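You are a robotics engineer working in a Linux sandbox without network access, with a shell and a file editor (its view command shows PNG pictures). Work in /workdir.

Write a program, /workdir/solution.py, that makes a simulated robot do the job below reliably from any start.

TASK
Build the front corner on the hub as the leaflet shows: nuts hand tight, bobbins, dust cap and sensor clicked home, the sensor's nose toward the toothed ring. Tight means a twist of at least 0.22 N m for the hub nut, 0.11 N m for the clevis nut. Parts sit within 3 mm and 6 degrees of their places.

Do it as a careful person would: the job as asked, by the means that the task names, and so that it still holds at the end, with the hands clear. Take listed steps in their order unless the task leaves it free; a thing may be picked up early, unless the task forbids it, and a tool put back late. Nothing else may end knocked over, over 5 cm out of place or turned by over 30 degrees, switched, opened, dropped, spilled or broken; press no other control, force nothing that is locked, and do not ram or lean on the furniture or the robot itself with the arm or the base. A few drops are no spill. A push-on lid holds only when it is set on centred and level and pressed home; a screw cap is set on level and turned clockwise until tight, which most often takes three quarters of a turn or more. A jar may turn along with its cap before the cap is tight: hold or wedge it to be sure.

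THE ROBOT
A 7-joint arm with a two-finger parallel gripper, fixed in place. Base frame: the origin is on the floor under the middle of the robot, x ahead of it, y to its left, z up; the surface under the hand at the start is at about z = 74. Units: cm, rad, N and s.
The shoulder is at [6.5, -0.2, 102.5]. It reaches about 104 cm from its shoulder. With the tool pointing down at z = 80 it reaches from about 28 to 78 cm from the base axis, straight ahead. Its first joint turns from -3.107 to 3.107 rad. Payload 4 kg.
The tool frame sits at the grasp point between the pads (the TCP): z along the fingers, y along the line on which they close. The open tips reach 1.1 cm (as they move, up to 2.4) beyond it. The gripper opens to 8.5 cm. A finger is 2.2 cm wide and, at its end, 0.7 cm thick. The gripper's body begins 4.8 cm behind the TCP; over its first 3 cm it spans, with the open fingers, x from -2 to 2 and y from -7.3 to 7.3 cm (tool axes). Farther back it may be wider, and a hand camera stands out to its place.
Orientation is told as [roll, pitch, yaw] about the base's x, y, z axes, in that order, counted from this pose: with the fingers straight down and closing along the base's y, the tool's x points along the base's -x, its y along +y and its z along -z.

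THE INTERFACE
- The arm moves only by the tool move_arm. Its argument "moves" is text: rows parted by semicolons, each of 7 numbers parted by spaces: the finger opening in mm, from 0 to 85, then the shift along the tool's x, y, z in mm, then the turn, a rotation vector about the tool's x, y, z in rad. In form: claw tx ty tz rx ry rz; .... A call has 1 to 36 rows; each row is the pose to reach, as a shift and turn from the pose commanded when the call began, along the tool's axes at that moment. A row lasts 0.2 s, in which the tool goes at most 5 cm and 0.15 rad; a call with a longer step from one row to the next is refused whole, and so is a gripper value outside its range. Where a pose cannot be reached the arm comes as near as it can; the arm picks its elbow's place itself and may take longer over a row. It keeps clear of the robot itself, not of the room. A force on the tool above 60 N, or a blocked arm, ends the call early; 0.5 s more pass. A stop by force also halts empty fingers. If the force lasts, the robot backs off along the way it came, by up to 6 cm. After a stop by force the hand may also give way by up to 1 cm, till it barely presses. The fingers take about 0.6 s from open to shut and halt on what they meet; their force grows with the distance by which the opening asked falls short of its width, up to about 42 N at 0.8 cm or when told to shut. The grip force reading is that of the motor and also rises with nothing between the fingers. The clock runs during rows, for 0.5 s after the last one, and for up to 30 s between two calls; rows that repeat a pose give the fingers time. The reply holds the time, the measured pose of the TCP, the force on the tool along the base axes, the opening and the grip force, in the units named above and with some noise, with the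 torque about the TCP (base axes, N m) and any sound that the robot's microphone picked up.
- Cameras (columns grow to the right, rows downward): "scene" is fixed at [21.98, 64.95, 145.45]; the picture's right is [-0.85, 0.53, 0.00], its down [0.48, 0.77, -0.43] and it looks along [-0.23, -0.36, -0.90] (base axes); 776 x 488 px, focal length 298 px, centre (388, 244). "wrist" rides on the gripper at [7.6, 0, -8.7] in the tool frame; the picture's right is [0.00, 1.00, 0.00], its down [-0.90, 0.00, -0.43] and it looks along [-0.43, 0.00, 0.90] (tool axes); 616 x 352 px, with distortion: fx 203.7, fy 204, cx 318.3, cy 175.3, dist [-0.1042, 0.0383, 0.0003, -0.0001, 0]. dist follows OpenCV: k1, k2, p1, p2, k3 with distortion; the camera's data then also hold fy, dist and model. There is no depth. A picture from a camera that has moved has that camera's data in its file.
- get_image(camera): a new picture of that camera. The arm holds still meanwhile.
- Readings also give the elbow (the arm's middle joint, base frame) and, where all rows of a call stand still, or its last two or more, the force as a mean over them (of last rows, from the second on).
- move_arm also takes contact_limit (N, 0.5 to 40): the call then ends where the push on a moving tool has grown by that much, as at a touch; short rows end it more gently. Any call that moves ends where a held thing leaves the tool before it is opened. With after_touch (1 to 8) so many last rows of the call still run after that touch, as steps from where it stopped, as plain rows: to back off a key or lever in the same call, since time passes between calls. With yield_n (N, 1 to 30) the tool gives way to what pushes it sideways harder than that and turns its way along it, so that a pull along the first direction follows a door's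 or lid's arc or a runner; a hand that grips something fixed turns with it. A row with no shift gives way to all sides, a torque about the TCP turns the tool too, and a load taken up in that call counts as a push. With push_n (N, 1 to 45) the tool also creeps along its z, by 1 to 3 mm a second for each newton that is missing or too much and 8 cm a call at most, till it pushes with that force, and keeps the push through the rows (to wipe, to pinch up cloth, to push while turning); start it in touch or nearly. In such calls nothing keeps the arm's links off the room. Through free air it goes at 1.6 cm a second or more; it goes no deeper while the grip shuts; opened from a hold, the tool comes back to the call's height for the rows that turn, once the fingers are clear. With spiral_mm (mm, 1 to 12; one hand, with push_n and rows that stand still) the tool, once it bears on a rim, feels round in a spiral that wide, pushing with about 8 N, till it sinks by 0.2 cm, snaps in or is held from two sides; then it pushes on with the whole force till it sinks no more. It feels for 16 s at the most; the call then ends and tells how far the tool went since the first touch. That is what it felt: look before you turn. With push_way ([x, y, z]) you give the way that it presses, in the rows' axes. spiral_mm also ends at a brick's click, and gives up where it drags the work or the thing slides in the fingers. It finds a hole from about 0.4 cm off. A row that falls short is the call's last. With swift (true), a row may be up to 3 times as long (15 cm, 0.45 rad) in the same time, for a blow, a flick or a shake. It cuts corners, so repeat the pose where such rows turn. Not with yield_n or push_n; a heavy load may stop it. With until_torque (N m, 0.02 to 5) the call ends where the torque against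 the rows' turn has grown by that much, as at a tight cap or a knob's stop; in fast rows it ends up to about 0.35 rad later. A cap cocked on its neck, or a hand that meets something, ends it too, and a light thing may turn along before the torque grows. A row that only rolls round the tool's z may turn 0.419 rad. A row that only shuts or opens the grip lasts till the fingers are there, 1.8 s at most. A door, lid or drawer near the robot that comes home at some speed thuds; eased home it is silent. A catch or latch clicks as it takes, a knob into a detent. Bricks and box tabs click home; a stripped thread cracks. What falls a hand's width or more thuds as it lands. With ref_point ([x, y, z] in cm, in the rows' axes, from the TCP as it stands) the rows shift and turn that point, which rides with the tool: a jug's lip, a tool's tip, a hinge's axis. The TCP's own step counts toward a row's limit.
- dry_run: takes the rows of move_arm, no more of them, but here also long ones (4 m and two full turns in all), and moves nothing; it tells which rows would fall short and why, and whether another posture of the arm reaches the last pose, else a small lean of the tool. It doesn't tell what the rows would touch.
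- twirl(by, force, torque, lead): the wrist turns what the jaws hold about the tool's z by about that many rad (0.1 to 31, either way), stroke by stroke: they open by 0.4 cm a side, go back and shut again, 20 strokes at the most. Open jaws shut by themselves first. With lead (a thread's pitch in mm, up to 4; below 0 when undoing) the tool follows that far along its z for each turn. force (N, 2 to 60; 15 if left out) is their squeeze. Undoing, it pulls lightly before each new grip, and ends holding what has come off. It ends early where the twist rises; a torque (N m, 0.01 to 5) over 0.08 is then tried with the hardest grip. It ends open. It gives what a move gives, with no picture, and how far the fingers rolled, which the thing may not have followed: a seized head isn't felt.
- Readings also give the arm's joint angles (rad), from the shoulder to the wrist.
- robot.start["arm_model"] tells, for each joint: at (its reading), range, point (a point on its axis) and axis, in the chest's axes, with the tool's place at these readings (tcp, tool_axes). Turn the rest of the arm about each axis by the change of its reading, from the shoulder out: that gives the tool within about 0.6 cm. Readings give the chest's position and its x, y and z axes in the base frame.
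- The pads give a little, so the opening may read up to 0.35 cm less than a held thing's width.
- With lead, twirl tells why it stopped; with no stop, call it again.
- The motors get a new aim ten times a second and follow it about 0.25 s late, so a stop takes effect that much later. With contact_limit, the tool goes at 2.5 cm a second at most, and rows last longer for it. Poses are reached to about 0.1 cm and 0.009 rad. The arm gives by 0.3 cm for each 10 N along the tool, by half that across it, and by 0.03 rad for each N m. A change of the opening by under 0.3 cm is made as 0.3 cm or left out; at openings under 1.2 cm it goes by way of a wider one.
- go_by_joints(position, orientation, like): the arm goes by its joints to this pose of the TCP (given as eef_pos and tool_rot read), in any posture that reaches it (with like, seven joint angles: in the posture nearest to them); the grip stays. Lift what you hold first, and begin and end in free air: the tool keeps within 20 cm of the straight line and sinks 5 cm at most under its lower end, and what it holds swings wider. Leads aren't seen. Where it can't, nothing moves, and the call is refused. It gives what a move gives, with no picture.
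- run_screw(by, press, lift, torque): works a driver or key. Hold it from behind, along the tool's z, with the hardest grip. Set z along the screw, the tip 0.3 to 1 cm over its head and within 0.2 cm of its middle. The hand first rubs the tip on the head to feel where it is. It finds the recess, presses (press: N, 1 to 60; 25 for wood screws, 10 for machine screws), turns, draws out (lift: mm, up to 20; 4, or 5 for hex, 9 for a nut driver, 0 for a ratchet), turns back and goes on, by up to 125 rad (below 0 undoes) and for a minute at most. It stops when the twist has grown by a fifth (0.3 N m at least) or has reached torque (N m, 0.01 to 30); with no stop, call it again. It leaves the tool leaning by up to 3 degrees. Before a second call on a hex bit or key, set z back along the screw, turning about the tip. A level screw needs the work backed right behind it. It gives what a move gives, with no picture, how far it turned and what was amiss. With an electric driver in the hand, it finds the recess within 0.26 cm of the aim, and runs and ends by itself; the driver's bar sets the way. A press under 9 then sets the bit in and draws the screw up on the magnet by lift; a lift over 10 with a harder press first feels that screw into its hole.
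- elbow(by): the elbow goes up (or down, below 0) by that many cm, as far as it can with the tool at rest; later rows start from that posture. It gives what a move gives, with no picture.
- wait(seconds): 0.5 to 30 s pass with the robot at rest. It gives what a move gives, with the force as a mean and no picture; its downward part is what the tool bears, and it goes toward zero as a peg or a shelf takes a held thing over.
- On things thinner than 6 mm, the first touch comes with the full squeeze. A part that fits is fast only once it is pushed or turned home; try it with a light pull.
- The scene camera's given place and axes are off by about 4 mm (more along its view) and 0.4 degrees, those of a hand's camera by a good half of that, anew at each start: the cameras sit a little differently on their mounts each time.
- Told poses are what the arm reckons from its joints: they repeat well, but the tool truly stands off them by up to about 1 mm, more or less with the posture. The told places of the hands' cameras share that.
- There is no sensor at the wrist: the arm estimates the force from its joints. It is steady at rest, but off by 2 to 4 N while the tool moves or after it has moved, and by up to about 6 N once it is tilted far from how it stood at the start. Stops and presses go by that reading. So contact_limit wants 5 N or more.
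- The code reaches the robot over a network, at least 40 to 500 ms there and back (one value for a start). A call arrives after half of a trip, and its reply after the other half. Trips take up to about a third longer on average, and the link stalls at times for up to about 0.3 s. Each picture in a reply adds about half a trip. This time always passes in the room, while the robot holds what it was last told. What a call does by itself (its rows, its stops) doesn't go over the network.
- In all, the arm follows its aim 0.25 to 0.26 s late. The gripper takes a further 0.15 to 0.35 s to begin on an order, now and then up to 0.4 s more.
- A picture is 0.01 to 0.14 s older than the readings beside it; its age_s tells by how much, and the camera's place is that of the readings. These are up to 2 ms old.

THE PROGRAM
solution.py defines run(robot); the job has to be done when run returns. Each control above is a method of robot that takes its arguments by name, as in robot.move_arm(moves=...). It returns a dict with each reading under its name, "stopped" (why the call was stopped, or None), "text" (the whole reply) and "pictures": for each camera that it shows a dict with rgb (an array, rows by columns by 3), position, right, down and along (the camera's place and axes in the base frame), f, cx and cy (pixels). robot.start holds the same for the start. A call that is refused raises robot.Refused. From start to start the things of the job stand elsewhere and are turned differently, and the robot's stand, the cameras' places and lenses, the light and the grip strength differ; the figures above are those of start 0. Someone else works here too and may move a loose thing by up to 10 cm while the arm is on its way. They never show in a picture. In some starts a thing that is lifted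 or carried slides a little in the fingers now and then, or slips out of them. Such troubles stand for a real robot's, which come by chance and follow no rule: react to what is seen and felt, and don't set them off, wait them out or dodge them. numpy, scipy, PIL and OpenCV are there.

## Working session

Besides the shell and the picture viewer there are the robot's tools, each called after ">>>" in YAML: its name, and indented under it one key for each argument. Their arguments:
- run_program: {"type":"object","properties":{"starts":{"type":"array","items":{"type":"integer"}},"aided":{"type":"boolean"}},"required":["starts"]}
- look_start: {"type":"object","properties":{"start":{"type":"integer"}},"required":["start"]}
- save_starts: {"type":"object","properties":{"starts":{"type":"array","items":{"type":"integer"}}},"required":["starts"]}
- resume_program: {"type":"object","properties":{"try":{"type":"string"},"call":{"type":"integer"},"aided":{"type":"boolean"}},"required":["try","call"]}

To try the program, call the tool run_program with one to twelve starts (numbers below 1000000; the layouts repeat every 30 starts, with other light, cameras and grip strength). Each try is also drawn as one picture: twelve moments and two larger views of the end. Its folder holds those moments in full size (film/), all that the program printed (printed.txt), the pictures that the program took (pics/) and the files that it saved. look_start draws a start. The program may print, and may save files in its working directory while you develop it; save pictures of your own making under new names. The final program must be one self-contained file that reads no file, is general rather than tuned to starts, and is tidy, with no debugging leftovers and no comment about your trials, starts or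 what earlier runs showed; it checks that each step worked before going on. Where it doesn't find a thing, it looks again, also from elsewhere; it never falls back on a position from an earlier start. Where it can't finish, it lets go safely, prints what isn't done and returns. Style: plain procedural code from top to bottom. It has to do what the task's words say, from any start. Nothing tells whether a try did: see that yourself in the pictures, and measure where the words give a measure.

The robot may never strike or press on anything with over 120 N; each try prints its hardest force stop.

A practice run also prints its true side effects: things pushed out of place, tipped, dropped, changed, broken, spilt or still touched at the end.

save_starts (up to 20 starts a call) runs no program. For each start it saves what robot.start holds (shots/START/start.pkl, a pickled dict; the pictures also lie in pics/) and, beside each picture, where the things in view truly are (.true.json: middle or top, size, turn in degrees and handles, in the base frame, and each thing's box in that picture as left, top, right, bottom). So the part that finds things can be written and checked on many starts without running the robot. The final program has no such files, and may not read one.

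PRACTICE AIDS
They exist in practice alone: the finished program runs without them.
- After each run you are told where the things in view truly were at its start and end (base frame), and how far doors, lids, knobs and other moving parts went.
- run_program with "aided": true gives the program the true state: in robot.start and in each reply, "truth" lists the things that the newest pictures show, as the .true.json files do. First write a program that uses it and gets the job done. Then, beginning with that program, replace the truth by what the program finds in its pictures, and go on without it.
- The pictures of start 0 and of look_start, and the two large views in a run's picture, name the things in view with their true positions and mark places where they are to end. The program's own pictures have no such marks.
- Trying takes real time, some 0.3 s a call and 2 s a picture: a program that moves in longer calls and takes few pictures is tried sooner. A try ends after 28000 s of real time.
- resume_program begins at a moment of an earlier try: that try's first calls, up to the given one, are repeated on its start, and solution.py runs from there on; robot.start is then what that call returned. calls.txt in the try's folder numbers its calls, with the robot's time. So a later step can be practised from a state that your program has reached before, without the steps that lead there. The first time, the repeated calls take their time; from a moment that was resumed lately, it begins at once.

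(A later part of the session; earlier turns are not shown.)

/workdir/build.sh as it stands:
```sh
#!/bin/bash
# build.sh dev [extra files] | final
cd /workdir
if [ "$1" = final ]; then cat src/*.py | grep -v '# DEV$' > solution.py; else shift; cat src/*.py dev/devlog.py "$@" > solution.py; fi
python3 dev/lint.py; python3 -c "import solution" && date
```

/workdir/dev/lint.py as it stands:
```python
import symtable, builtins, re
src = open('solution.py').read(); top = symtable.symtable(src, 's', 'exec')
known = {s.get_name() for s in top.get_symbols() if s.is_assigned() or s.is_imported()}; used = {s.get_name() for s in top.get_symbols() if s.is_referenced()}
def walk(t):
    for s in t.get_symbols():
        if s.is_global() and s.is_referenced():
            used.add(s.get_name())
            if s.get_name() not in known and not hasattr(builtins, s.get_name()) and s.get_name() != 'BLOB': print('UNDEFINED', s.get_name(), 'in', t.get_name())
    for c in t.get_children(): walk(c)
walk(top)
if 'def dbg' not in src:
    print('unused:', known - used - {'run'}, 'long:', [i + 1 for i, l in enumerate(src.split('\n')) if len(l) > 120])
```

>>> resume_program:
  try: "051_start100"
  call: 343
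  aided: true

```text
start 100: the program ran to its end; ended at 819 s after 34 calls; force stops 0; side effects: none; picture: runs/052_start100/film.png
truly, at the start (base frame, cm): floating brake disc middle [26.3, 72.8, 75.8], turned -55.0 degrees; seal ring middle [21.6, 53.2, 74.4], turned -80.0 degrees; wheel bearing middle [37.4, 60.4, 74.6], turned -110.0 degrees; bearing spacer middle [52.5, 20.6, 74.7], turned -16.0 degrees; front upright middle [75.6, 37.7, 76.9], turned 127.0 degrees; wheel bearing middle [48.3, 69.2, 74.6], turned 115.0 degrees; toothed speed ring middle [46.4, 29.1, 74.5], turned -72.0 degrees; camber shim middle [71.5, 13.7, 75.3], turned 43.0 degrees; ball joint clevis middle [59.7, 14.9, 74.6], turned 108.0 degrees; drive bobbin middle [6.8, 64.1, 75.4], turned -41.0 degrees; drive bobbin middle [9.9, 61.3, 75.4], turned -41.0 degrees; drive bobbin middle [13.1, 58.5, 75.4], turned -41.0 degrees; drive bobbin middle [9.5, 67.2, 75.4], turned -41.0 degrees; drive bobbin middle [12.7, 64.4, 75.4], turned -41.0 degrees; drive bobbin middle [15.8, 61.7, 75.4], turned -41.0 degrees; hub nut middle [65.5, 24.9, 74.6], turned -14.0 degrees
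truly, at the end (base frame, cm): floating brake disc middle [48.1, 48.1, 78.4], turned 15.0 degrees; wheel bearing middle [48.1, 48.1, 83.5], turned -168.0 degrees; front upright middle [49.0, 47.2, 83.1], turned -45.0 degrees; toothed speed ring middle [48.1, 48.0, 84.7], turned -77.0 degrees; camber shim middle [71.5, 13.7, 75.3], turned 43.0 degrees; ball joint clevis middle [59.7, 14.9, 74.6], turned 108.0 degrees; drive bobbin middle [6.8, 64.1, 75.4], turned -41.0 degrees; drive bobbin middle [9.9, 61.3, 75.4], turned -41.0 degrees; drive bobbin middle [13.1, 58.5, 75.4], turned -41.0 degrees; drive bobbin middle [9.5, 67.2, 75.4], turned -41.0 degrees; drive bobbin middle [12.7, 64.4, 75.4], turned -41.0 degrees; drive bobbin middle [15.8, 61.7, 75.4], turned -41.0 degrees; hub nut middle [48.1, 48.1, 85.9], turned 76.0 degrees; dust cap middle [48.1, 48.1, 87.4], turned 20.0 degrees; speed sensor middle [63.5, 33.7, 76.3], turned -43.0 degrees; clevis nut middle [76.1, 9.4, 74.5], turned -14.0 degrees
All parts are fitted.
```

```bash
cd /workdir && grep "NOTE\|heard\|SETB" runs/052*/log.txt | sed 's/M=[^ ]* //; s/q=[^ ]* //' | cut -c1-260
```

```text
NOTE first [('hub nut', [48.1, 48.1, 85.9], 0, [85.3, 86.5])]
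NOTE pull [(0.7, 1.5), (0.7, -1.1), (0.7, -4.1), (0.7, -7.0), (0.7, -9.1)]
NOTE after pull [('hub nut', [48.1, 48.1, 85.9], 0, [85.3, 86.5])]
NOTE push 20 1.1
NOTE push 33 1.1
NOTE push 45 1.0
NOTE after push [('hub nut', [48.1, 48.1, 85.9], 0, [85.3, 86.5])]
NOTE pull [(0.2, 0.7), (0.2, -1.9), (0.2, -4.8), (0.2, -7.7), (0.2, -10.0)]
NOTE after pull [('hub nut', [48.1, 48.1, 85.9], 0, [85.3, 86.5])]
```

```bash
cd /workdir; cp -r src /tmp/src_053; bash build.sh dev
```

```text
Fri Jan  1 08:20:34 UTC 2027
```

>>> run_program:
  starts: [140,145,146,148,149,150,130,131]

```text
start 140: the program ran to its end; ended at 1264 s after 437 calls; force stops 0; side effects: none; picture: runs/053_start140/film.png
truly, at the start (base frame, cm): floating brake disc middle [15.4, 63.0, 75.8], turned -44.0 degrees; seal ring middle [10.6, 40.8, 74.4], turned -24.0 degrees; wheel bearing middle [18.0, 35.6, 74.6], turned -50.0 degrees; bearing spacer middle [29.5, 52.3, 74.7], turned 95.0 degrees; front upright middle [63.6, 22.8, 76.9], turned 159.0 degrees; wheel bearing middle [28.2, 31.2, 74.6], turned 178.0 degrees; toothed speed ring middle [32.4, 19.9, 74.5], turned -29.0 degrees; camber shim middle [62.2, 6.7, 75.3], turned 34.0 degrees; ball joint clevis middle [50.4, 5.1, 74.6], turned -58.0 degrees; hub nut middle [41.0, 11.8, 74.6], turned 140.0 degrees; dust cap middle [42.4, 19.0, 74.7], turned -65.0 degrees; speed sensor middle [54.7, 14.4, 76.3], turned -55.0 degrees; clevis nut middle [58.1, -2.7, 74.5], turned -49.0 degrees; clevis nut middle [61.9, 0.1, 74.5], turned 25.0 degrees; sensor rest middle [54.9, 14.1, 74.8], turned -55.0 degrees; shim rest middle [62.2, 6.7, 74.6], turned -56.0 degrees
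truly, at the end (base frame, cm): floating brake disc middle [37.5, 37.5, 78.4], turned 15.0 degrees; wheel bearing middle [37.5, 37.5, 83.5], turned -126.0 degrees; front upright middle [38.4, 36.6, 83.2], turned -45.0 degrees; toothed speed ring middle [37.4, 37.5, 84.7], turned -34.0 degrees; camber shim middle [31.8, 43.1, 83.8], turned 136.0 degrees; ball joint clevis middle [30.6, 44.2, 84.6], turned -45.0 degrees; drive bobbin middle [41.4, 41.4, 78.7], turned -63.0 degrees; drive bobbin middle [42.9, 36.0, 78.7], turned -109.0 degrees; drive bobbin middle [38.9, 32.1, 78.7], turned -48.0 degrees; drive bobbin middle [36.0, 42.9, 78.7], turned -48.0 degrees; drive bobbin middle [32.1, 38.9, 78.7], turned -109.0 degrees; drive bobbin middle [33.5, 33.5, 78.7], turned -18.0 degrees; hub nut middle [37.5, 37.5, 85.9], turned 136.0 degrees; dust cap middle [37.5, 37.5, 87.2], turned -6.0 degrees; speed sensor middle [40.4, 34.5, 84.3], turned -45.0 degrees; clevis nut middle [33.4, 44.7, 85.7], turned -56.0 degrees
Setback: the bearing is not where it was seen.
All parts are fitted.

start 145: the program ran to its end; ended at 1269 s after 448 calls; force stops 0; side effects: none; picture: runs/053_start145/film.png
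truly, at the start (base frame, cm): floating brake disc middle [54.4, 37.7, 75.8], turned -91.0 degrees; seal ring middle [42.6, 23.5, 74.4], turned -99.0 degrees; wheel bearing middle [51.7, 22.4, 74.6], turned 177.0 degrees; bearing spacer middle [66.3, 4.5, 74.7], turned -141.0 degrees; front upright middle [71.0, -32.1, 76.9], turned 76.0 degrees; wheel bearing middle [63.2, 17.9, 74.6], turned 92.0 degrees; toothed speed ring middle [36.9, -1.4, 74.5], turned 6.0 degrees; camber shim middle [53.6, -36.4, 75.3], turned -17.0 degrees; ball joint clevis middle [39.3, -26.9, 74.6], turned -50.0 degrees; drive bobbin middle [34.5, 40.6, 75.4], turned -84.0 degrees; drive bobbin middle [35.0, 36.4, 75.4], turned -84.0 degrees; drive bobbin middle [35.4, 32.3, 75.4], turned -84.0 degrees; drive bobbin middle [38.7, 41.1, 75.4], turned -84.0 degrees; drive bobbin middle [39.1, 36.9, 75.4], turned -84.0 degrees; drive bobbin middle [39.6, 32.7, 75.4], turned -84.0 degrees; hub nut middle [37.3, -11.4, 74.6], turned -67.0 degrees
truly, at the end (base frame, cm): floating brake disc middle [53.0, 5.0, 78.4], turned -30.0 degrees; front upright middle [53.0, 3.7, 83.1], turned -90.0 degrees; wheel bearing middle [53.0, 5.0, 83.5], turned 94.0 degrees; toothed speed ring middle [53.0, 5.0, 84.7], turned 13.0 degrees; ball joint clevis middle [53.0, 14.6, 84.6], turned -90.0 degrees; drive bobbin middle [47.4, 5.0, 78.7], turned -114.0 degrees; drive bobbin middle [55.8, 9.8, 78.7], turned -114.0 degrees; drive bobbin middle [50.2, 0.1, 78.7], turned -84.0 degrees; drive bobbin middle [50.2, 9.8, 78.7], turned -115.0 degrees; drive bobbin middle [55.8, 0.1, 78.7], turned 171.0 degrees; drive bobbin middle [58.6, 5.0, 78.7], turned -84.0 degrees; hub nut middle [53.0, 5.0, 85.9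], turned -30.0 degrees; dust cap middle [53.0, 5.0, 87.2], turned -81.0 degrees; speed sensor middle [53.0, 0.8, 84.3], turned -90.0 degrees; clevis nut middle [55.2, 13.0, 85.7], turned 19.0 degrees; clevis nut middle [50.8, 13.0, 85.7], turned 79.0 degrees
Setback: the bearing slipped out of the fingers.
Setback: the clevis slipped out of the fingers.
All parts are fitted.

start 146: the program ran to its end; ended at 1064 s after 505 calls; force stops 0; side effects: none; picture: runs/053_start146/film.png
truly, at the start (base frame, cm): floating brake disc middle [21.1, 65.6, 75.8], turned -58.0 degrees; seal ring middle [16.4, 39.9, 74.4], turned -51.0 degrees; wheel bearing middle [23.5, 36.0, 74.6], turned -43.0 degrees; bearing spacer middle [29.3, 29.9, 74.7], turned -7.0 degrees; front upright middle [66.0, 29.8, 76.9], turned 160.0 degrees; wheel bearing middle [29.0, 50.5, 74.6], turned -28.0 degrees; toothed speed ring middle [41.8, 20.7, 74.5], turned -35.0 degrees; camber shim middle [66.2, 10.7, 75.3], turned 52.0 degrees; ball joint clevis middle [53.8, 5.2, 74.6], turned -51.0 degrees; hub nut middle [48.0, 14.7, 74.6], turned -32.0 degrees; dust cap middle [51.4, 24.2, 74.7], turned -39.0 degrees; speed sensor middle [56.9, 16.3, 76.3], turned -42.0 degrees; clevis nut middle [68.8, 3.1, 74.5], turned -7.0 degrees; clevis nut middle [73.4, 11.1, 74.5], turned -99.0 degrees; sensor rest middle [57.1, 16.0, 74.8], turned -42.0 degrees; shim rest middle [66.1, 10.7, 74.6], turned -38.0 degrees
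truly, at the end (base frame, cm): floating brake disc middle [41.0, 41.1, 78.4], turned 15.0 degrees; wheel bearing middle [41.0, 41.0, 83.5], turned -47.0 degrees; front upright middle [41.9, 40.1, 83.1], turned -45.0 degrees; toothed speed ring middle [39.3, 28.8, 75.1], turned -51.0 degrees; camber shim middle [66.2, 10.7, 75.3], turned 52.0 degrees; ball joint clevis middle [53.8, 5.2, 74.6], turned -51.0 degrees; drive bobbin middle [42.5, 35.6, 78.7], turned -55.0 degrees; drive bobbin middle [39.6, 46.4, 78.7], turned -71.0 degrees; drive bobbin middle [37.0, 37.1, 78.7], turned -70.0 degrees; drive bobbin middle [46.4, 39.6, 78.7], turned -160.0 degrees; drive bobbin middle [35.6, 42.5, 78.7], turned -71.0 degrees; drive bobbin middle [45.0, 45.0, 78.7], turned -56.0 degrees; hub nut middle [48.0, 14.7, 74.6], turned -32.0 degrees; dust cap middle [51.4, 24.2, 74.7], turned -39.0 degrees; speed sensor middle [56.9, 16.3, 76.3], turned -42.0 degrees; clevis nut middle [68.8, 3.1, 74.5], turned -7.0 degrees
Setback: the upright slipped out of the fingers.
Setback: the toothed ring slipped out of the fingers.
Setback: the fingers met something on their way to the toothed ring.
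Setback: the fingers did not close well on the toothed ring.
Setback: no toothed ring is to be seen.
Stopped: there were too many setbacks in one step.
Not fitted: toothed ring, hub nut, dust cap, sensor, shim, clevis, clevis nut, clevis nut

start 148: the program ran to its end; ended at 1552 s after 515 calls; force stops 0; side effects: none; picture: runs/053_start148/film.png
truly, at the start (base frame, cm): floating brake disc middle [28.5, 65.6, 75.8], turned -35.0 degrees; seal ring middle [21.9, 50.0, 74.4], turned -22.0 degrees; wheel bearing middle [34.6, 33.5, 74.6], turned -59.0 degrees; bearing spacer middle [44.0, 26.4, 74.7], turned -36.0 degrees; front upright middle [79.4, 21.7, 76.9], turned 105.0 degrees; wheel bearing middle [35.0, 47.4, 74.6], turned -164.0 degrees; toothed speed ring middle [50.2, 20.4, 74.5], turned 9.0 degrees; camber shim middle [72.6, 9.3, 75.3], turned 49.0 degrees; ball joint clevis middle [70.6, -5.4, 74.6], turned 180.0 degrees; drive bobbin middle [6.9, 56.8, 75.4], turned -34.0 degrees; drive bobbin middle [10.3, 54.5, 75.4], turned -34.0 degrees; drive bobbin middle [13.8, 52.2, 75.4], turned -34.0 degrees; drive bobbin middle [9.2, 60.3, 75.4], turned -34.0 degrees; drive bobbin middle [12.7, 58.0, 75.4], turned -34.0 degrees; drive bobbin middle [16.2, 55.7, 75.4], turned -34.0 degrees; hub nut middle [55.4, 12.6, 74.6], turned -21.0 degrees
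truly, at the end (base frame, cm): floating brake disc middle [48.1, 41.0, 78.4], turned -105.0 degrees; front upright middle [49.0, 40.2, 83.1], turned -45.0 degrees; wheel bearing middle [48.1, 41.1, 83.5], turned 108.0 degrees; toothed speed ring middle [48.1, 41.0, 84.7], turned 13.0 degrees; ball joint clevis middle [41.4, 47.9, 84.6], turned -45.0 degrees; drive bobbin middle [49.5, 35.6, 78.7], turned -33.0 degrees; drive bobbin middle [44.1, 37.1, 78.7], turned -124.0 degrees; drive bobbin middle [52.0, 45.0, 78.7], turned -94.0 degrees; drive bobbin middle [46.6, 46.4, 78.7], turned -3.0 degrees; drive bobbin middle [53.5, 39.6, 78.7], turned -125.0 degrees; drive bobbin middle [42.7, 42.5, 78.7], turned -31.0 degrees; hub nut middle [48.1, 41.0, 85.9], turned 15.0 degrees; dust cap middle [48.1, 41.0, 87.2], turned -37.0 degrees; speed sensor middle [51.1, 38.1, 84.3], turned -46.0 degrees; clevis nut middle [40.9, 45.2, 85.7], turned 0.0 degrees; clevis nut middle [44.1, 48.3, 85.7], turned -57.0 degrees
Setback: the brake disc is not in the fingers as it was.
Setback: the brake disc is not in the fingers as it was.
Setback: the upright slipped out of the fingers.
All parts are fitted.

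start 149: the program ran to its end; ended at 1214 s after 417 calls; force stops 0; side effects: none; picture: runs/053_start149/film.png
truly, at the start (base frame, cm): floating brake disc middle [71.2, 41.9, 75.8], turned -84.0 degrees; seal ring middle [58.6, 27.0, 74.4], turned 72.0 degrees; wheel bearing middle [70.6, 26.1, 74.6], turned -56.0 degrees; bearing spacer middle [54.5, 5.0, 74.7], turned 121.0 degrees; front upright middle [79.6, -16.8, 76.9], turned 80.0 degrees; wheel bearing middle [83.1, 29.9, 74.6], turned -172.0 degrees; toothed speed ring middle [50.5, -4.1, 74.5], turned -109.0 degrees; camber shim middle [68.9, -31.1, 75.3], turned -16.0 degrees; ball joint clevis middle [53.3, -21.3, 74.6], turned -22.0 degrees; drive bobbin middle [51.6, 46.2, 75.4], turned -104.0 degrees; drive bobbin middle [50.6, 42.1, 75.4], turned -104.0 degrees; drive bobbin middle [49.6, 38.0, 75.4], turned -104.0 degrees; drive bobbin middle [55.7, 45.2, 75.4], turned -104.0 degrees; drive bobbin middle [54.7, 41.1, 75.4], turned -104.0 degrees; drive bobbin middle [53.7, 37.0, 75.4], turned -104.0 degrees; hub nut middle [54.0, -11.4, 74.6], turned -94.0 degrees
truly, at the end (base frame, cm): floating brake disc middle [68.0, 10.0, 78.4], turned 30.0 degrees; wheel bearing middle [68.0, 10.0, 83.5], turned -103.0 degrees; front upright middle [68.1, 8.8, 83.1], turned -90.0 degrees; toothed speed ring middle [68.0, 10.0, 84.7], turned -108.0 degrees; camber shim middle [68.1, 18.0, 83.8], turned 90.0 degrees; ball joint clevis middle [68.1, 19.6, 84.6], turned -90.0 degrees; drive bobbin middle [65.2, 14.8, 78.7], turned -180.0 degrees; drive bobbin middle [65.2, 5.2, 78.7], turned -103.0 degrees; drive bobbin middle [70.8, 14.8, 78.7], turned -119.0 degrees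; drive bobbin middle [70.8, 5.2, 78.7], turned -164.0 degrees; drive bobbin middle [73.6, 10.0, 78.7], turned -118.0 degrees; drive bobbin middle [62.4, 10.0, 78.7], turned -84.0 degrees; hub nut middle [68.0, 10.0, 85.9], turned -90.0 degrees; dust cap middle [68.0, 10.0, 87.2], turned -1.0 degrees; speed sensor middle [68.0, 5.8, 84.3], turned -89.0 degrees; clevis nut middle [70.3, 18.0, 85.7], turned -163.0 degrees
All parts are fitted.

start 150: the program ran to its end; ended at 1542 s after 559 calls; force stops 0; side effects: none; picture: runs/053_start150/film.png
truly, at the start (base frame, cm): floating brake disc middle [22.6, 65.4, 75.8], turned -20.0 degrees; seal ring middle [12.8, 51.4, 74.4], turned -176.0 degrees; wheel bearing middle [29.4, 29.7, 74.6], turned -55.0 degrees; bearing spacer middle [22.8, 39.1, 74.7], turned 105.0 degrees; front upright middle [75.8, 32.0, 76.9], turned -79.0 degrees; wheel bearing middle [54.4, 48.0, 74.6], turned -110.0 degrees; toothed speed ring middle [38.9, 24.8, 74.5], turned -76.0 degrees; camber shim middle [68.6, 19.1, 75.3], turned 21.0 degrees; ball joint clevis middle [49.6, 12.0, 74.6], turned 87.0 degrees; drive bobbin middle [-2.0, 58.9, 75.4], turned -47.0 degrees; drive bobbin middle [0.9, 55.9, 75.4], turned -47.0 degrees; drive bobbin middle [3.8, 52.8, 75.4], turned -47.0 degrees; drive bobbin middle [1.1, 61.8, 75.4], turned -47.0 degrees; drive bobbin middle [4.0, 58.7, 75.4], turned -47.0 degrees; drive bobbin middle [6.8, 55.7, 75.4], turned -47.0 degrees; hub nut middle [43.1, 17.3, 74.6], turned -36.0 degrees
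truly, at the end (base frame, cm): floating brake disc middle [37.5, 44.6, 78.4], turned -45.0 degrees; front upright middle [38.4, 43.7, 83.2], turned -45.0 degrees; wheel bearing middle [37.5, 44.6, 83.5], turned -140.0 degrees; toothed speed ring middle [37.5, 44.5, 84.7], turned -78.0 degrees; ball joint clevis middle [30.6, 51.3, 84.6], turned -45.0 degrees; drive bobbin middle [33.5, 40.6, 78.7], turned -62.0 degrees; drive bobbin middle [36.0, 50.0, 78.7], turned -62.0 degrees; drive bobbin middle [38.9, 39.1, 78.7], turned 101.0 degrees; drive bobbin middle [32.1, 46.0, 78.7], turned -77.0 degrees; drive bobbin middle [42.9, 43.1, 78.7], turned -122.0 degrees; drive bobbin middle [41.4, 48.5, 78.7], turned -31.0 degrees; hub nut middle [37.5, 44.5, 85.9], turned 15.0 degrees; dust cap middle [37.5, 44.5, 87.2], turned -70.0 degrees; speed sensor middle [40.4, 41.6, 84.3], turned -46.0 degrees; clevis nut middle [30.2, 48.7, 85.7], turned 2.0 degrees; clevis nut middle [33.3, 51.8, 85.7], turned -176.0 degrees
Setback: the bobbin slipped out of the fingers.
Setback: the sensor is not in the fingers as it was.
Setback: the sensor is not where it was seen.
Setback: the clevis nut slipped out of the fingers.
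All parts are fitted.

start 130: the program ran to its end; ended at 1433 s after 462 calls; force stops 0; side effects: none; picture: runs/053_start130/film.png
truly, at the start (base frame, cm): floating brake disc middle [26.3, 72.8, 75.8], turned -55.0 degrees; seal ring middle [21.6, 53.2, 74.4], turned -80.0 degrees; wheel bearing middle [37.4, 60.4, 74.6], turned -110.0 degrees; bearing spacer middle [52.5, 20.6, 74.7], turned -16.0 degrees; front upright middle [75.6, 37.7, 76.9], turned 127.0 degrees; wheel bearing middle [48.3, 69.2, 74.6], turned 115.0 degrees; toothed speed ring middle [46.3, 29.2, 74.5], turned -72.0 degrees; camber shim middle [71.5, 13.7, 75.3], turned 43.0 degrees; ball joint clevis middle [59.6, 14.9, 74.6], turned 108.0 degrees; drive bobbin middle [6.7, 64.1, 75.4], turned -41.0 degrees; drive bobbin middle [9.9, 61.3, 75.4], turned -41.0 degrees; drive bobbin middle [13.0, 58.5, 75.4], turned -41.0 degrees; drive bobbin middle [9.5, 67.2, 75.4], turned -41.0 degrees; drive bobbin middle [12.7, 64.4, 75.4], turned -41.0 degrees; drive bobbin middle [15.8, 61.7, 75.4], turned -41.0 degrees; hub nut middle [65.5, 24.9, 74.6], turned -14.0 degrees
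truly, at the end (base frame, cm): floating brake disc middle [48.1, 48.1, 78.4], turned 15.0 degrees; wheel bearing middle [48.1, 48.1, 83.5], turned -169.0 degrees; front upright middle [49.0, 47.2, 83.2], turned -45.0 degrees; toothed speed ring middle [48.1, 48.1, 84.7], turned -78.0 degrees; ball joint clevis middle [41.3, 54.9, 84.6], turned -45.0 degrees; drive bobbin middle [49.5, 42.7, 78.7], turned -42.0 degrees; drive bobbin middle [44.1, 44.1, 78.7], turned -71.0 degrees; drive bobbin middle [42.7, 49.5, 78.7], turned -117.0 degrees; drive bobbin middle [46.6, 53.5, 78.7], turned -42.0 degrees; drive bobbin middle [52.0, 52.1, 78.7], turned -41.0 degrees; drive bobbin middle [53.5, 46.6, 78.7], turned -117.0 degrees; hub nut middle [48.1, 48.1, 85.9], turned 16.0 degrees; dust cap middle [48.1, 48.1, 87.2], turned 21.0 degrees; speed sensor middle [51.0, 45.2, 84.3], turned -44.0 degrees; clevis nut middle [44.0, 55.4, 85.7], turned 63.0 degrees; clevis nut middle [40.9, 52.2, 85.7], turned 63.0 degrees
Setback: the fingers did not close well on the seal ring.
All parts are fitted.

start 131: the program ran to its end; ended at 1413 s after 467 calls; force stops 0; side effects: none; picture: runs/053_start131/film.png
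truly, at the start (base frame, cm): floating brake disc middle [31.6, 71.3, 75.8], turned -56.0 degrees; seal ring middle [25.4, 53.1, 74.4], turned -30.0 degrees; wheel bearing middle [42.4, 57.7, 74.6], turned 73.0 degrees; bearing spacer middle [33.9, 44.9, 74.7], turned -77.0 degrees; front upright middle [86.0, 30.8, 76.9], turned -124.0 degrees; wheel bearing middle [37.7, 35.5, 74.6], turned -57.0 degrees; toothed speed ring middle [46.5, 27.2, 74.5], turned -5.0 degrees; camber shim middle [74.3, 15.1, 75.3], turned 32.0 degrees; ball joint clevis middle [63.8, 7.6, 74.6], turned -45.0 degrees; drive bobbin middle [11.9, 61.9, 75.4], turned -49.0 degrees; drive bobbin middle [14.6, 58.7, 75.4], turned -49.0 degrees; drive bobbin middle [17.4, 55.5, 75.4], turned -49.0 degrees; drive bobbin middle [15.1, 64.6, 75.4], turned -49.0 degrees; drive bobbin middle [17.8, 61.4, 75.4], turned -49.0 degrees; drive bobbin middle [20.5, 58.2, 75.4], turned -49.0 degrees; hub nut middle [50.8, 19.8, 74.6], turned 40.0 degrees
truly, at the end (base frame, cm): floating brake disc middle [51.6, 44.6, 78.4], turned -105.0 degrees; wheel bearing middle [51.6, 44.6, 83.5], turned 27.0 degrees; front upright middle [52.5, 43.7, 83.2], turned -45.0 degrees; toothed speed ring middle [51.6, 44.6, 84.7], turned -3.0 degrees; camber shim middle [46.0, 50.2, 83.8], turned 135.0 degrees; ball joint clevis middle [44.9, 51.4, 84.6], turned -44.0 degrees; drive bobbin middle [47.7, 40.6, 78.7], turned -126.0 degrees; drive bobbin middle [50.2, 50.0, 78.7], turned -85.0 degrees; drive bobbin middle [53.1, 39.1, 78.7], turned -50.0 degrees; drive bobbin middle [57.0, 43.1, 78.7], turned -79.0 degrees; drive bobbin middle [46.2, 46.0, 78.7], turned -79.0 degrees; drive bobbin middle [55.6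, 48.5, 78.7], turned -29.0 degrees; hub nut middle [51.6, 44.6, 85.9], turned -105.0 degrees; dust cap middle [51.6, 44.6, 87.2], turned -73.0 degrees; speed sensor middle [54.6, 41.6, 84.3], turned -44.0 degrees; clevis nut middle [47.6, 51.8, 85.7], turned -56.0 degrees
Setback: the seal ring slipped out of the fingers.
Setback: the hub nut slipped out of the fingers.
Setback: the clevis cannot be fitted the way it is held.
All parts are fitted.
```

```bash
cd /workdir; ./R 053 | grep "^####\|!!\|<stop\| lay " | sed 's/examine [a-z ]*/ex /g; s/ wrist [-0-9.]*//g; s/ width [0-9.]*//g; s/ over [-0-9.]*//g; s/H[0-9.]*\[[^]]*\] ([^)]*)/H/g' | cut -c1-600; grep -c "leant on" runs/053*/log.txt
```

```text
##### runs/053_start130
7 seal ring: #179 !! the fingers did not close well on the seal ring #193 ex 1.17 at [-247 -69 3.] [0 0 1.] H L-4.9 L-0.6 =0.95(-0.1 -0.1 0.6) 
10 upright: h #248 lay tilt 0.46 [452 34 -0.] 1.0 h h h L13.8 L6.0 H h h L0.3 =0.99(-0.5 0.4 -0.3) 
##### runs/053_start131
7 seal ring: H #168 !! the seal ring slipped out of the fingers =0.88(-0.1 -0.3 -0.4) lean0.029 L-0.2 =0.98(0.1 -0.0 -0.5) 
13 hub nut: #283 !! the hub nut slipped out of the fingers #297 ex 0.97 at [ 87 -157 5.] [0 0 1.] h L-0.3 L3.8 L1.3 L0.29 =0.79(0.7 -0.1 0.7) 
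17 clevis: H L19.1 L10.5 H #397 !! the clevis cannot be fitted the way it is held h #400 lay tilt 0.99 [-137 -164 15.] 1.0 H L-1.3 =0.91(-0.2 0.9 -1.1) 
##### runs/053_start140
8 bearing: c0.41 #181 !! the bearing is not where it was seen #196 ex 1.09 at [ -21 -110 6.] [-0 -0 1.] H H H H H L0.0 =1.0(-0.2 -0.1 -3.5) 
##### runs/053_start145
11 bearing: #231 !! the bearing slipped out of the fingers #245 ex 1.13 at [-128 106 5.] [0 0 1.] h L-0.6 =0.99(-0.2 -0.5 -0.2) 
17 clevis: #370 !! the clevis slipped out of the fingers #384 ex 1.12 at [189 -73 6.] [0 0 1.] h L-1.1 =0.96(0.4 -0.1 -0.3) 
##### runs/053_start146
10 upright: h h L10.7 L10.3 H h h L8.5 L6.2 L6.1 L6.1 H h h L5.4 L4.4 L4.4 L4.4 #254 !! the upright slipped out of the fingers =0.91(0.6 -0.3 -0.9) =0.98(0.0 -0.1 -0.8) 
12 toothed ring: #287 !! the toothed ring slipped out of the fingers #301 ex -0.27 at [-14 59 127.] [-0.76 -0.65 -0 ] #307 ex -0.43 at [ 2 -3 96.] [ 0.7 -0.66 0.25] #325 ex -0.76 at [ 230 -150 -25.] [-0.4 -0.92 0 ] #331 ex 0.08 at [-60 41 39.] [ 0.87 -0.49 0 ] #337 ex 0.53 at [19 -9 87.] [-0.57 0.7 0.43] #337 retrieve 122.1 tilt 0.0 #341 !! the fingers met something on their way to the toothed ring =0.31c0.54(0.6 0.4 -1.4) lean0.036 #361 ex 0.0 at [-1 -4 68.] [ 0.65 -0.67 0.35] #367 ex 0.75 at [ 6 21 105.] [-0.9 -0.35 0.25] #367 retrieve 3.0 tilt 0.0 #372 !! the fingers did not close well on t
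##### runs/053_start148
0 brake disc: H0.36[-0.6 1.0 -107 6] #31 !! the brake disc is not in the fingers as it was H0.35[-0.4 1.5 -91 5] #34 lay tilt -0.0 [-312 35 16.] 1.0 #50 ex 1.11 at [-311 35 18.] [0 0 1.] H0.38[-0.3 -0.2 -89 4] #57 !! the brake disc is not in the fingers as it was H0.37[-0.2 1.6 -11 -9] #61 lay tilt 0.0 [-311 35 16.] 1.0 #77 ex 1.11 at [-311 36 18.] [0 0 1.] h h =0.95(0.3 -0.3 -1.4) yaw0.003 
10 upright: #269 !! the upright slipped out of the fingers #283 ex 1.02 at [364 63 29.] [0 0 1.] h h h L15.1 L5.4 H H H L15.4 L10.1 L9.3 L4.8 H h h L-0.3 =0.98(-0.0 0.3 -0.7) 
##### runs/053_start149
##### runs/053_start150
6 bobbin: #145 !! the bobbin slipped out of the fingers #159 ex 1.04 at [ -77 -101 9.] [ 1 0.06 -0 ] #159 retrieve 10.4 tilt 0.0 #166 lay tilt 0.0 [ 418 -164 9.] -0.0 #181 ex 0.97 at [ 425 -170 8.] [ 0.76 -0.65 0 ] #181 retrieve 0.9 tilt -0.45 h #188 lay tilt 1.12 [ 441 -180 0.] 1.0 H L0.8 T2.1 snap T0.6 =0.97(0.4 0.1 0.8) 
15 sensor: H0.59[0.0 -7.7 -208 -1] #361 !! the sensor is not in the fingers as it was H #364 lay tilt -0.18 [-200 -145 0.] 1.0 c0.42 #370 !! the sensor is not where it was seen #385 ex 0.9 at [-261 -120 8.] [ 0.19 0.98 -0 ] #385 retrieve 57.0 tilt 0.6 #393 lay tilt 0.6 [ 457 -190 8.] 0.0 #410 ex 0.87 at [ 442 -180 8.] [-0.86 0.51 -0 ] #410 retrieve 2.4 tilt -0.45 H #417 lay tilt 1.18 [-186 -131 -0.] 1.0 h L0.3 =0.9(0.3 0.3 1.4) yaw-0.018 T1.4 snap T0.1 =0.88(-0.0 0.2 0.5) yaw-0.026 
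18 clevis nut: #496 !! the clevis nut slipped out of the fingers #510 ex 1.0 at [323 -22 5.] [0 0 1.] h L1.4 L4.53 L2.87 L1.2 L0.19 =1.0(0.3 0.7 2.4) 
runs/053_start130/log.txt:0
runs/053_start131/log.txt:0
runs/053_start140/log.txt:0
runs/053_start145/log.txt:0
runs/053_start146/log.txt:0
runs/053_start148/log.txt:0
runs/053_start149/log.txt:0
runs/053_start150/log.txt:0
```

```bash
cd /workdir && ls && wc -l src/*.py && cat build.sh
```

```text
G
L
P
R
build.sh
dev
log.txt
mont.py
pics
runs
shots
solution.py
src
start0
view
   83 src/00_head.py
  114 src/10_shapes.py
  110 src/20_parts.py
  114 src/30_fit.py
  247 src/40_motion.py
  101 src/50_hub.py
  149 src/60_find.py
  251 src/65_search.py
  296 src/70_pick.py
  183 src/80_place.py
  120 src/90_run.py
 1768 total
#!/bin/bash
# build.sh dev [extra files] | final
cd /workdir
if [ "$1" = final ]; then cat src/*.py | grep -v '# DEV$' > solution.py; else shift; cat src/*.py dev/devlog.py "$@" > solution.py; fi
python3 dev/lint.py; python3 -c "import solution" && date
```

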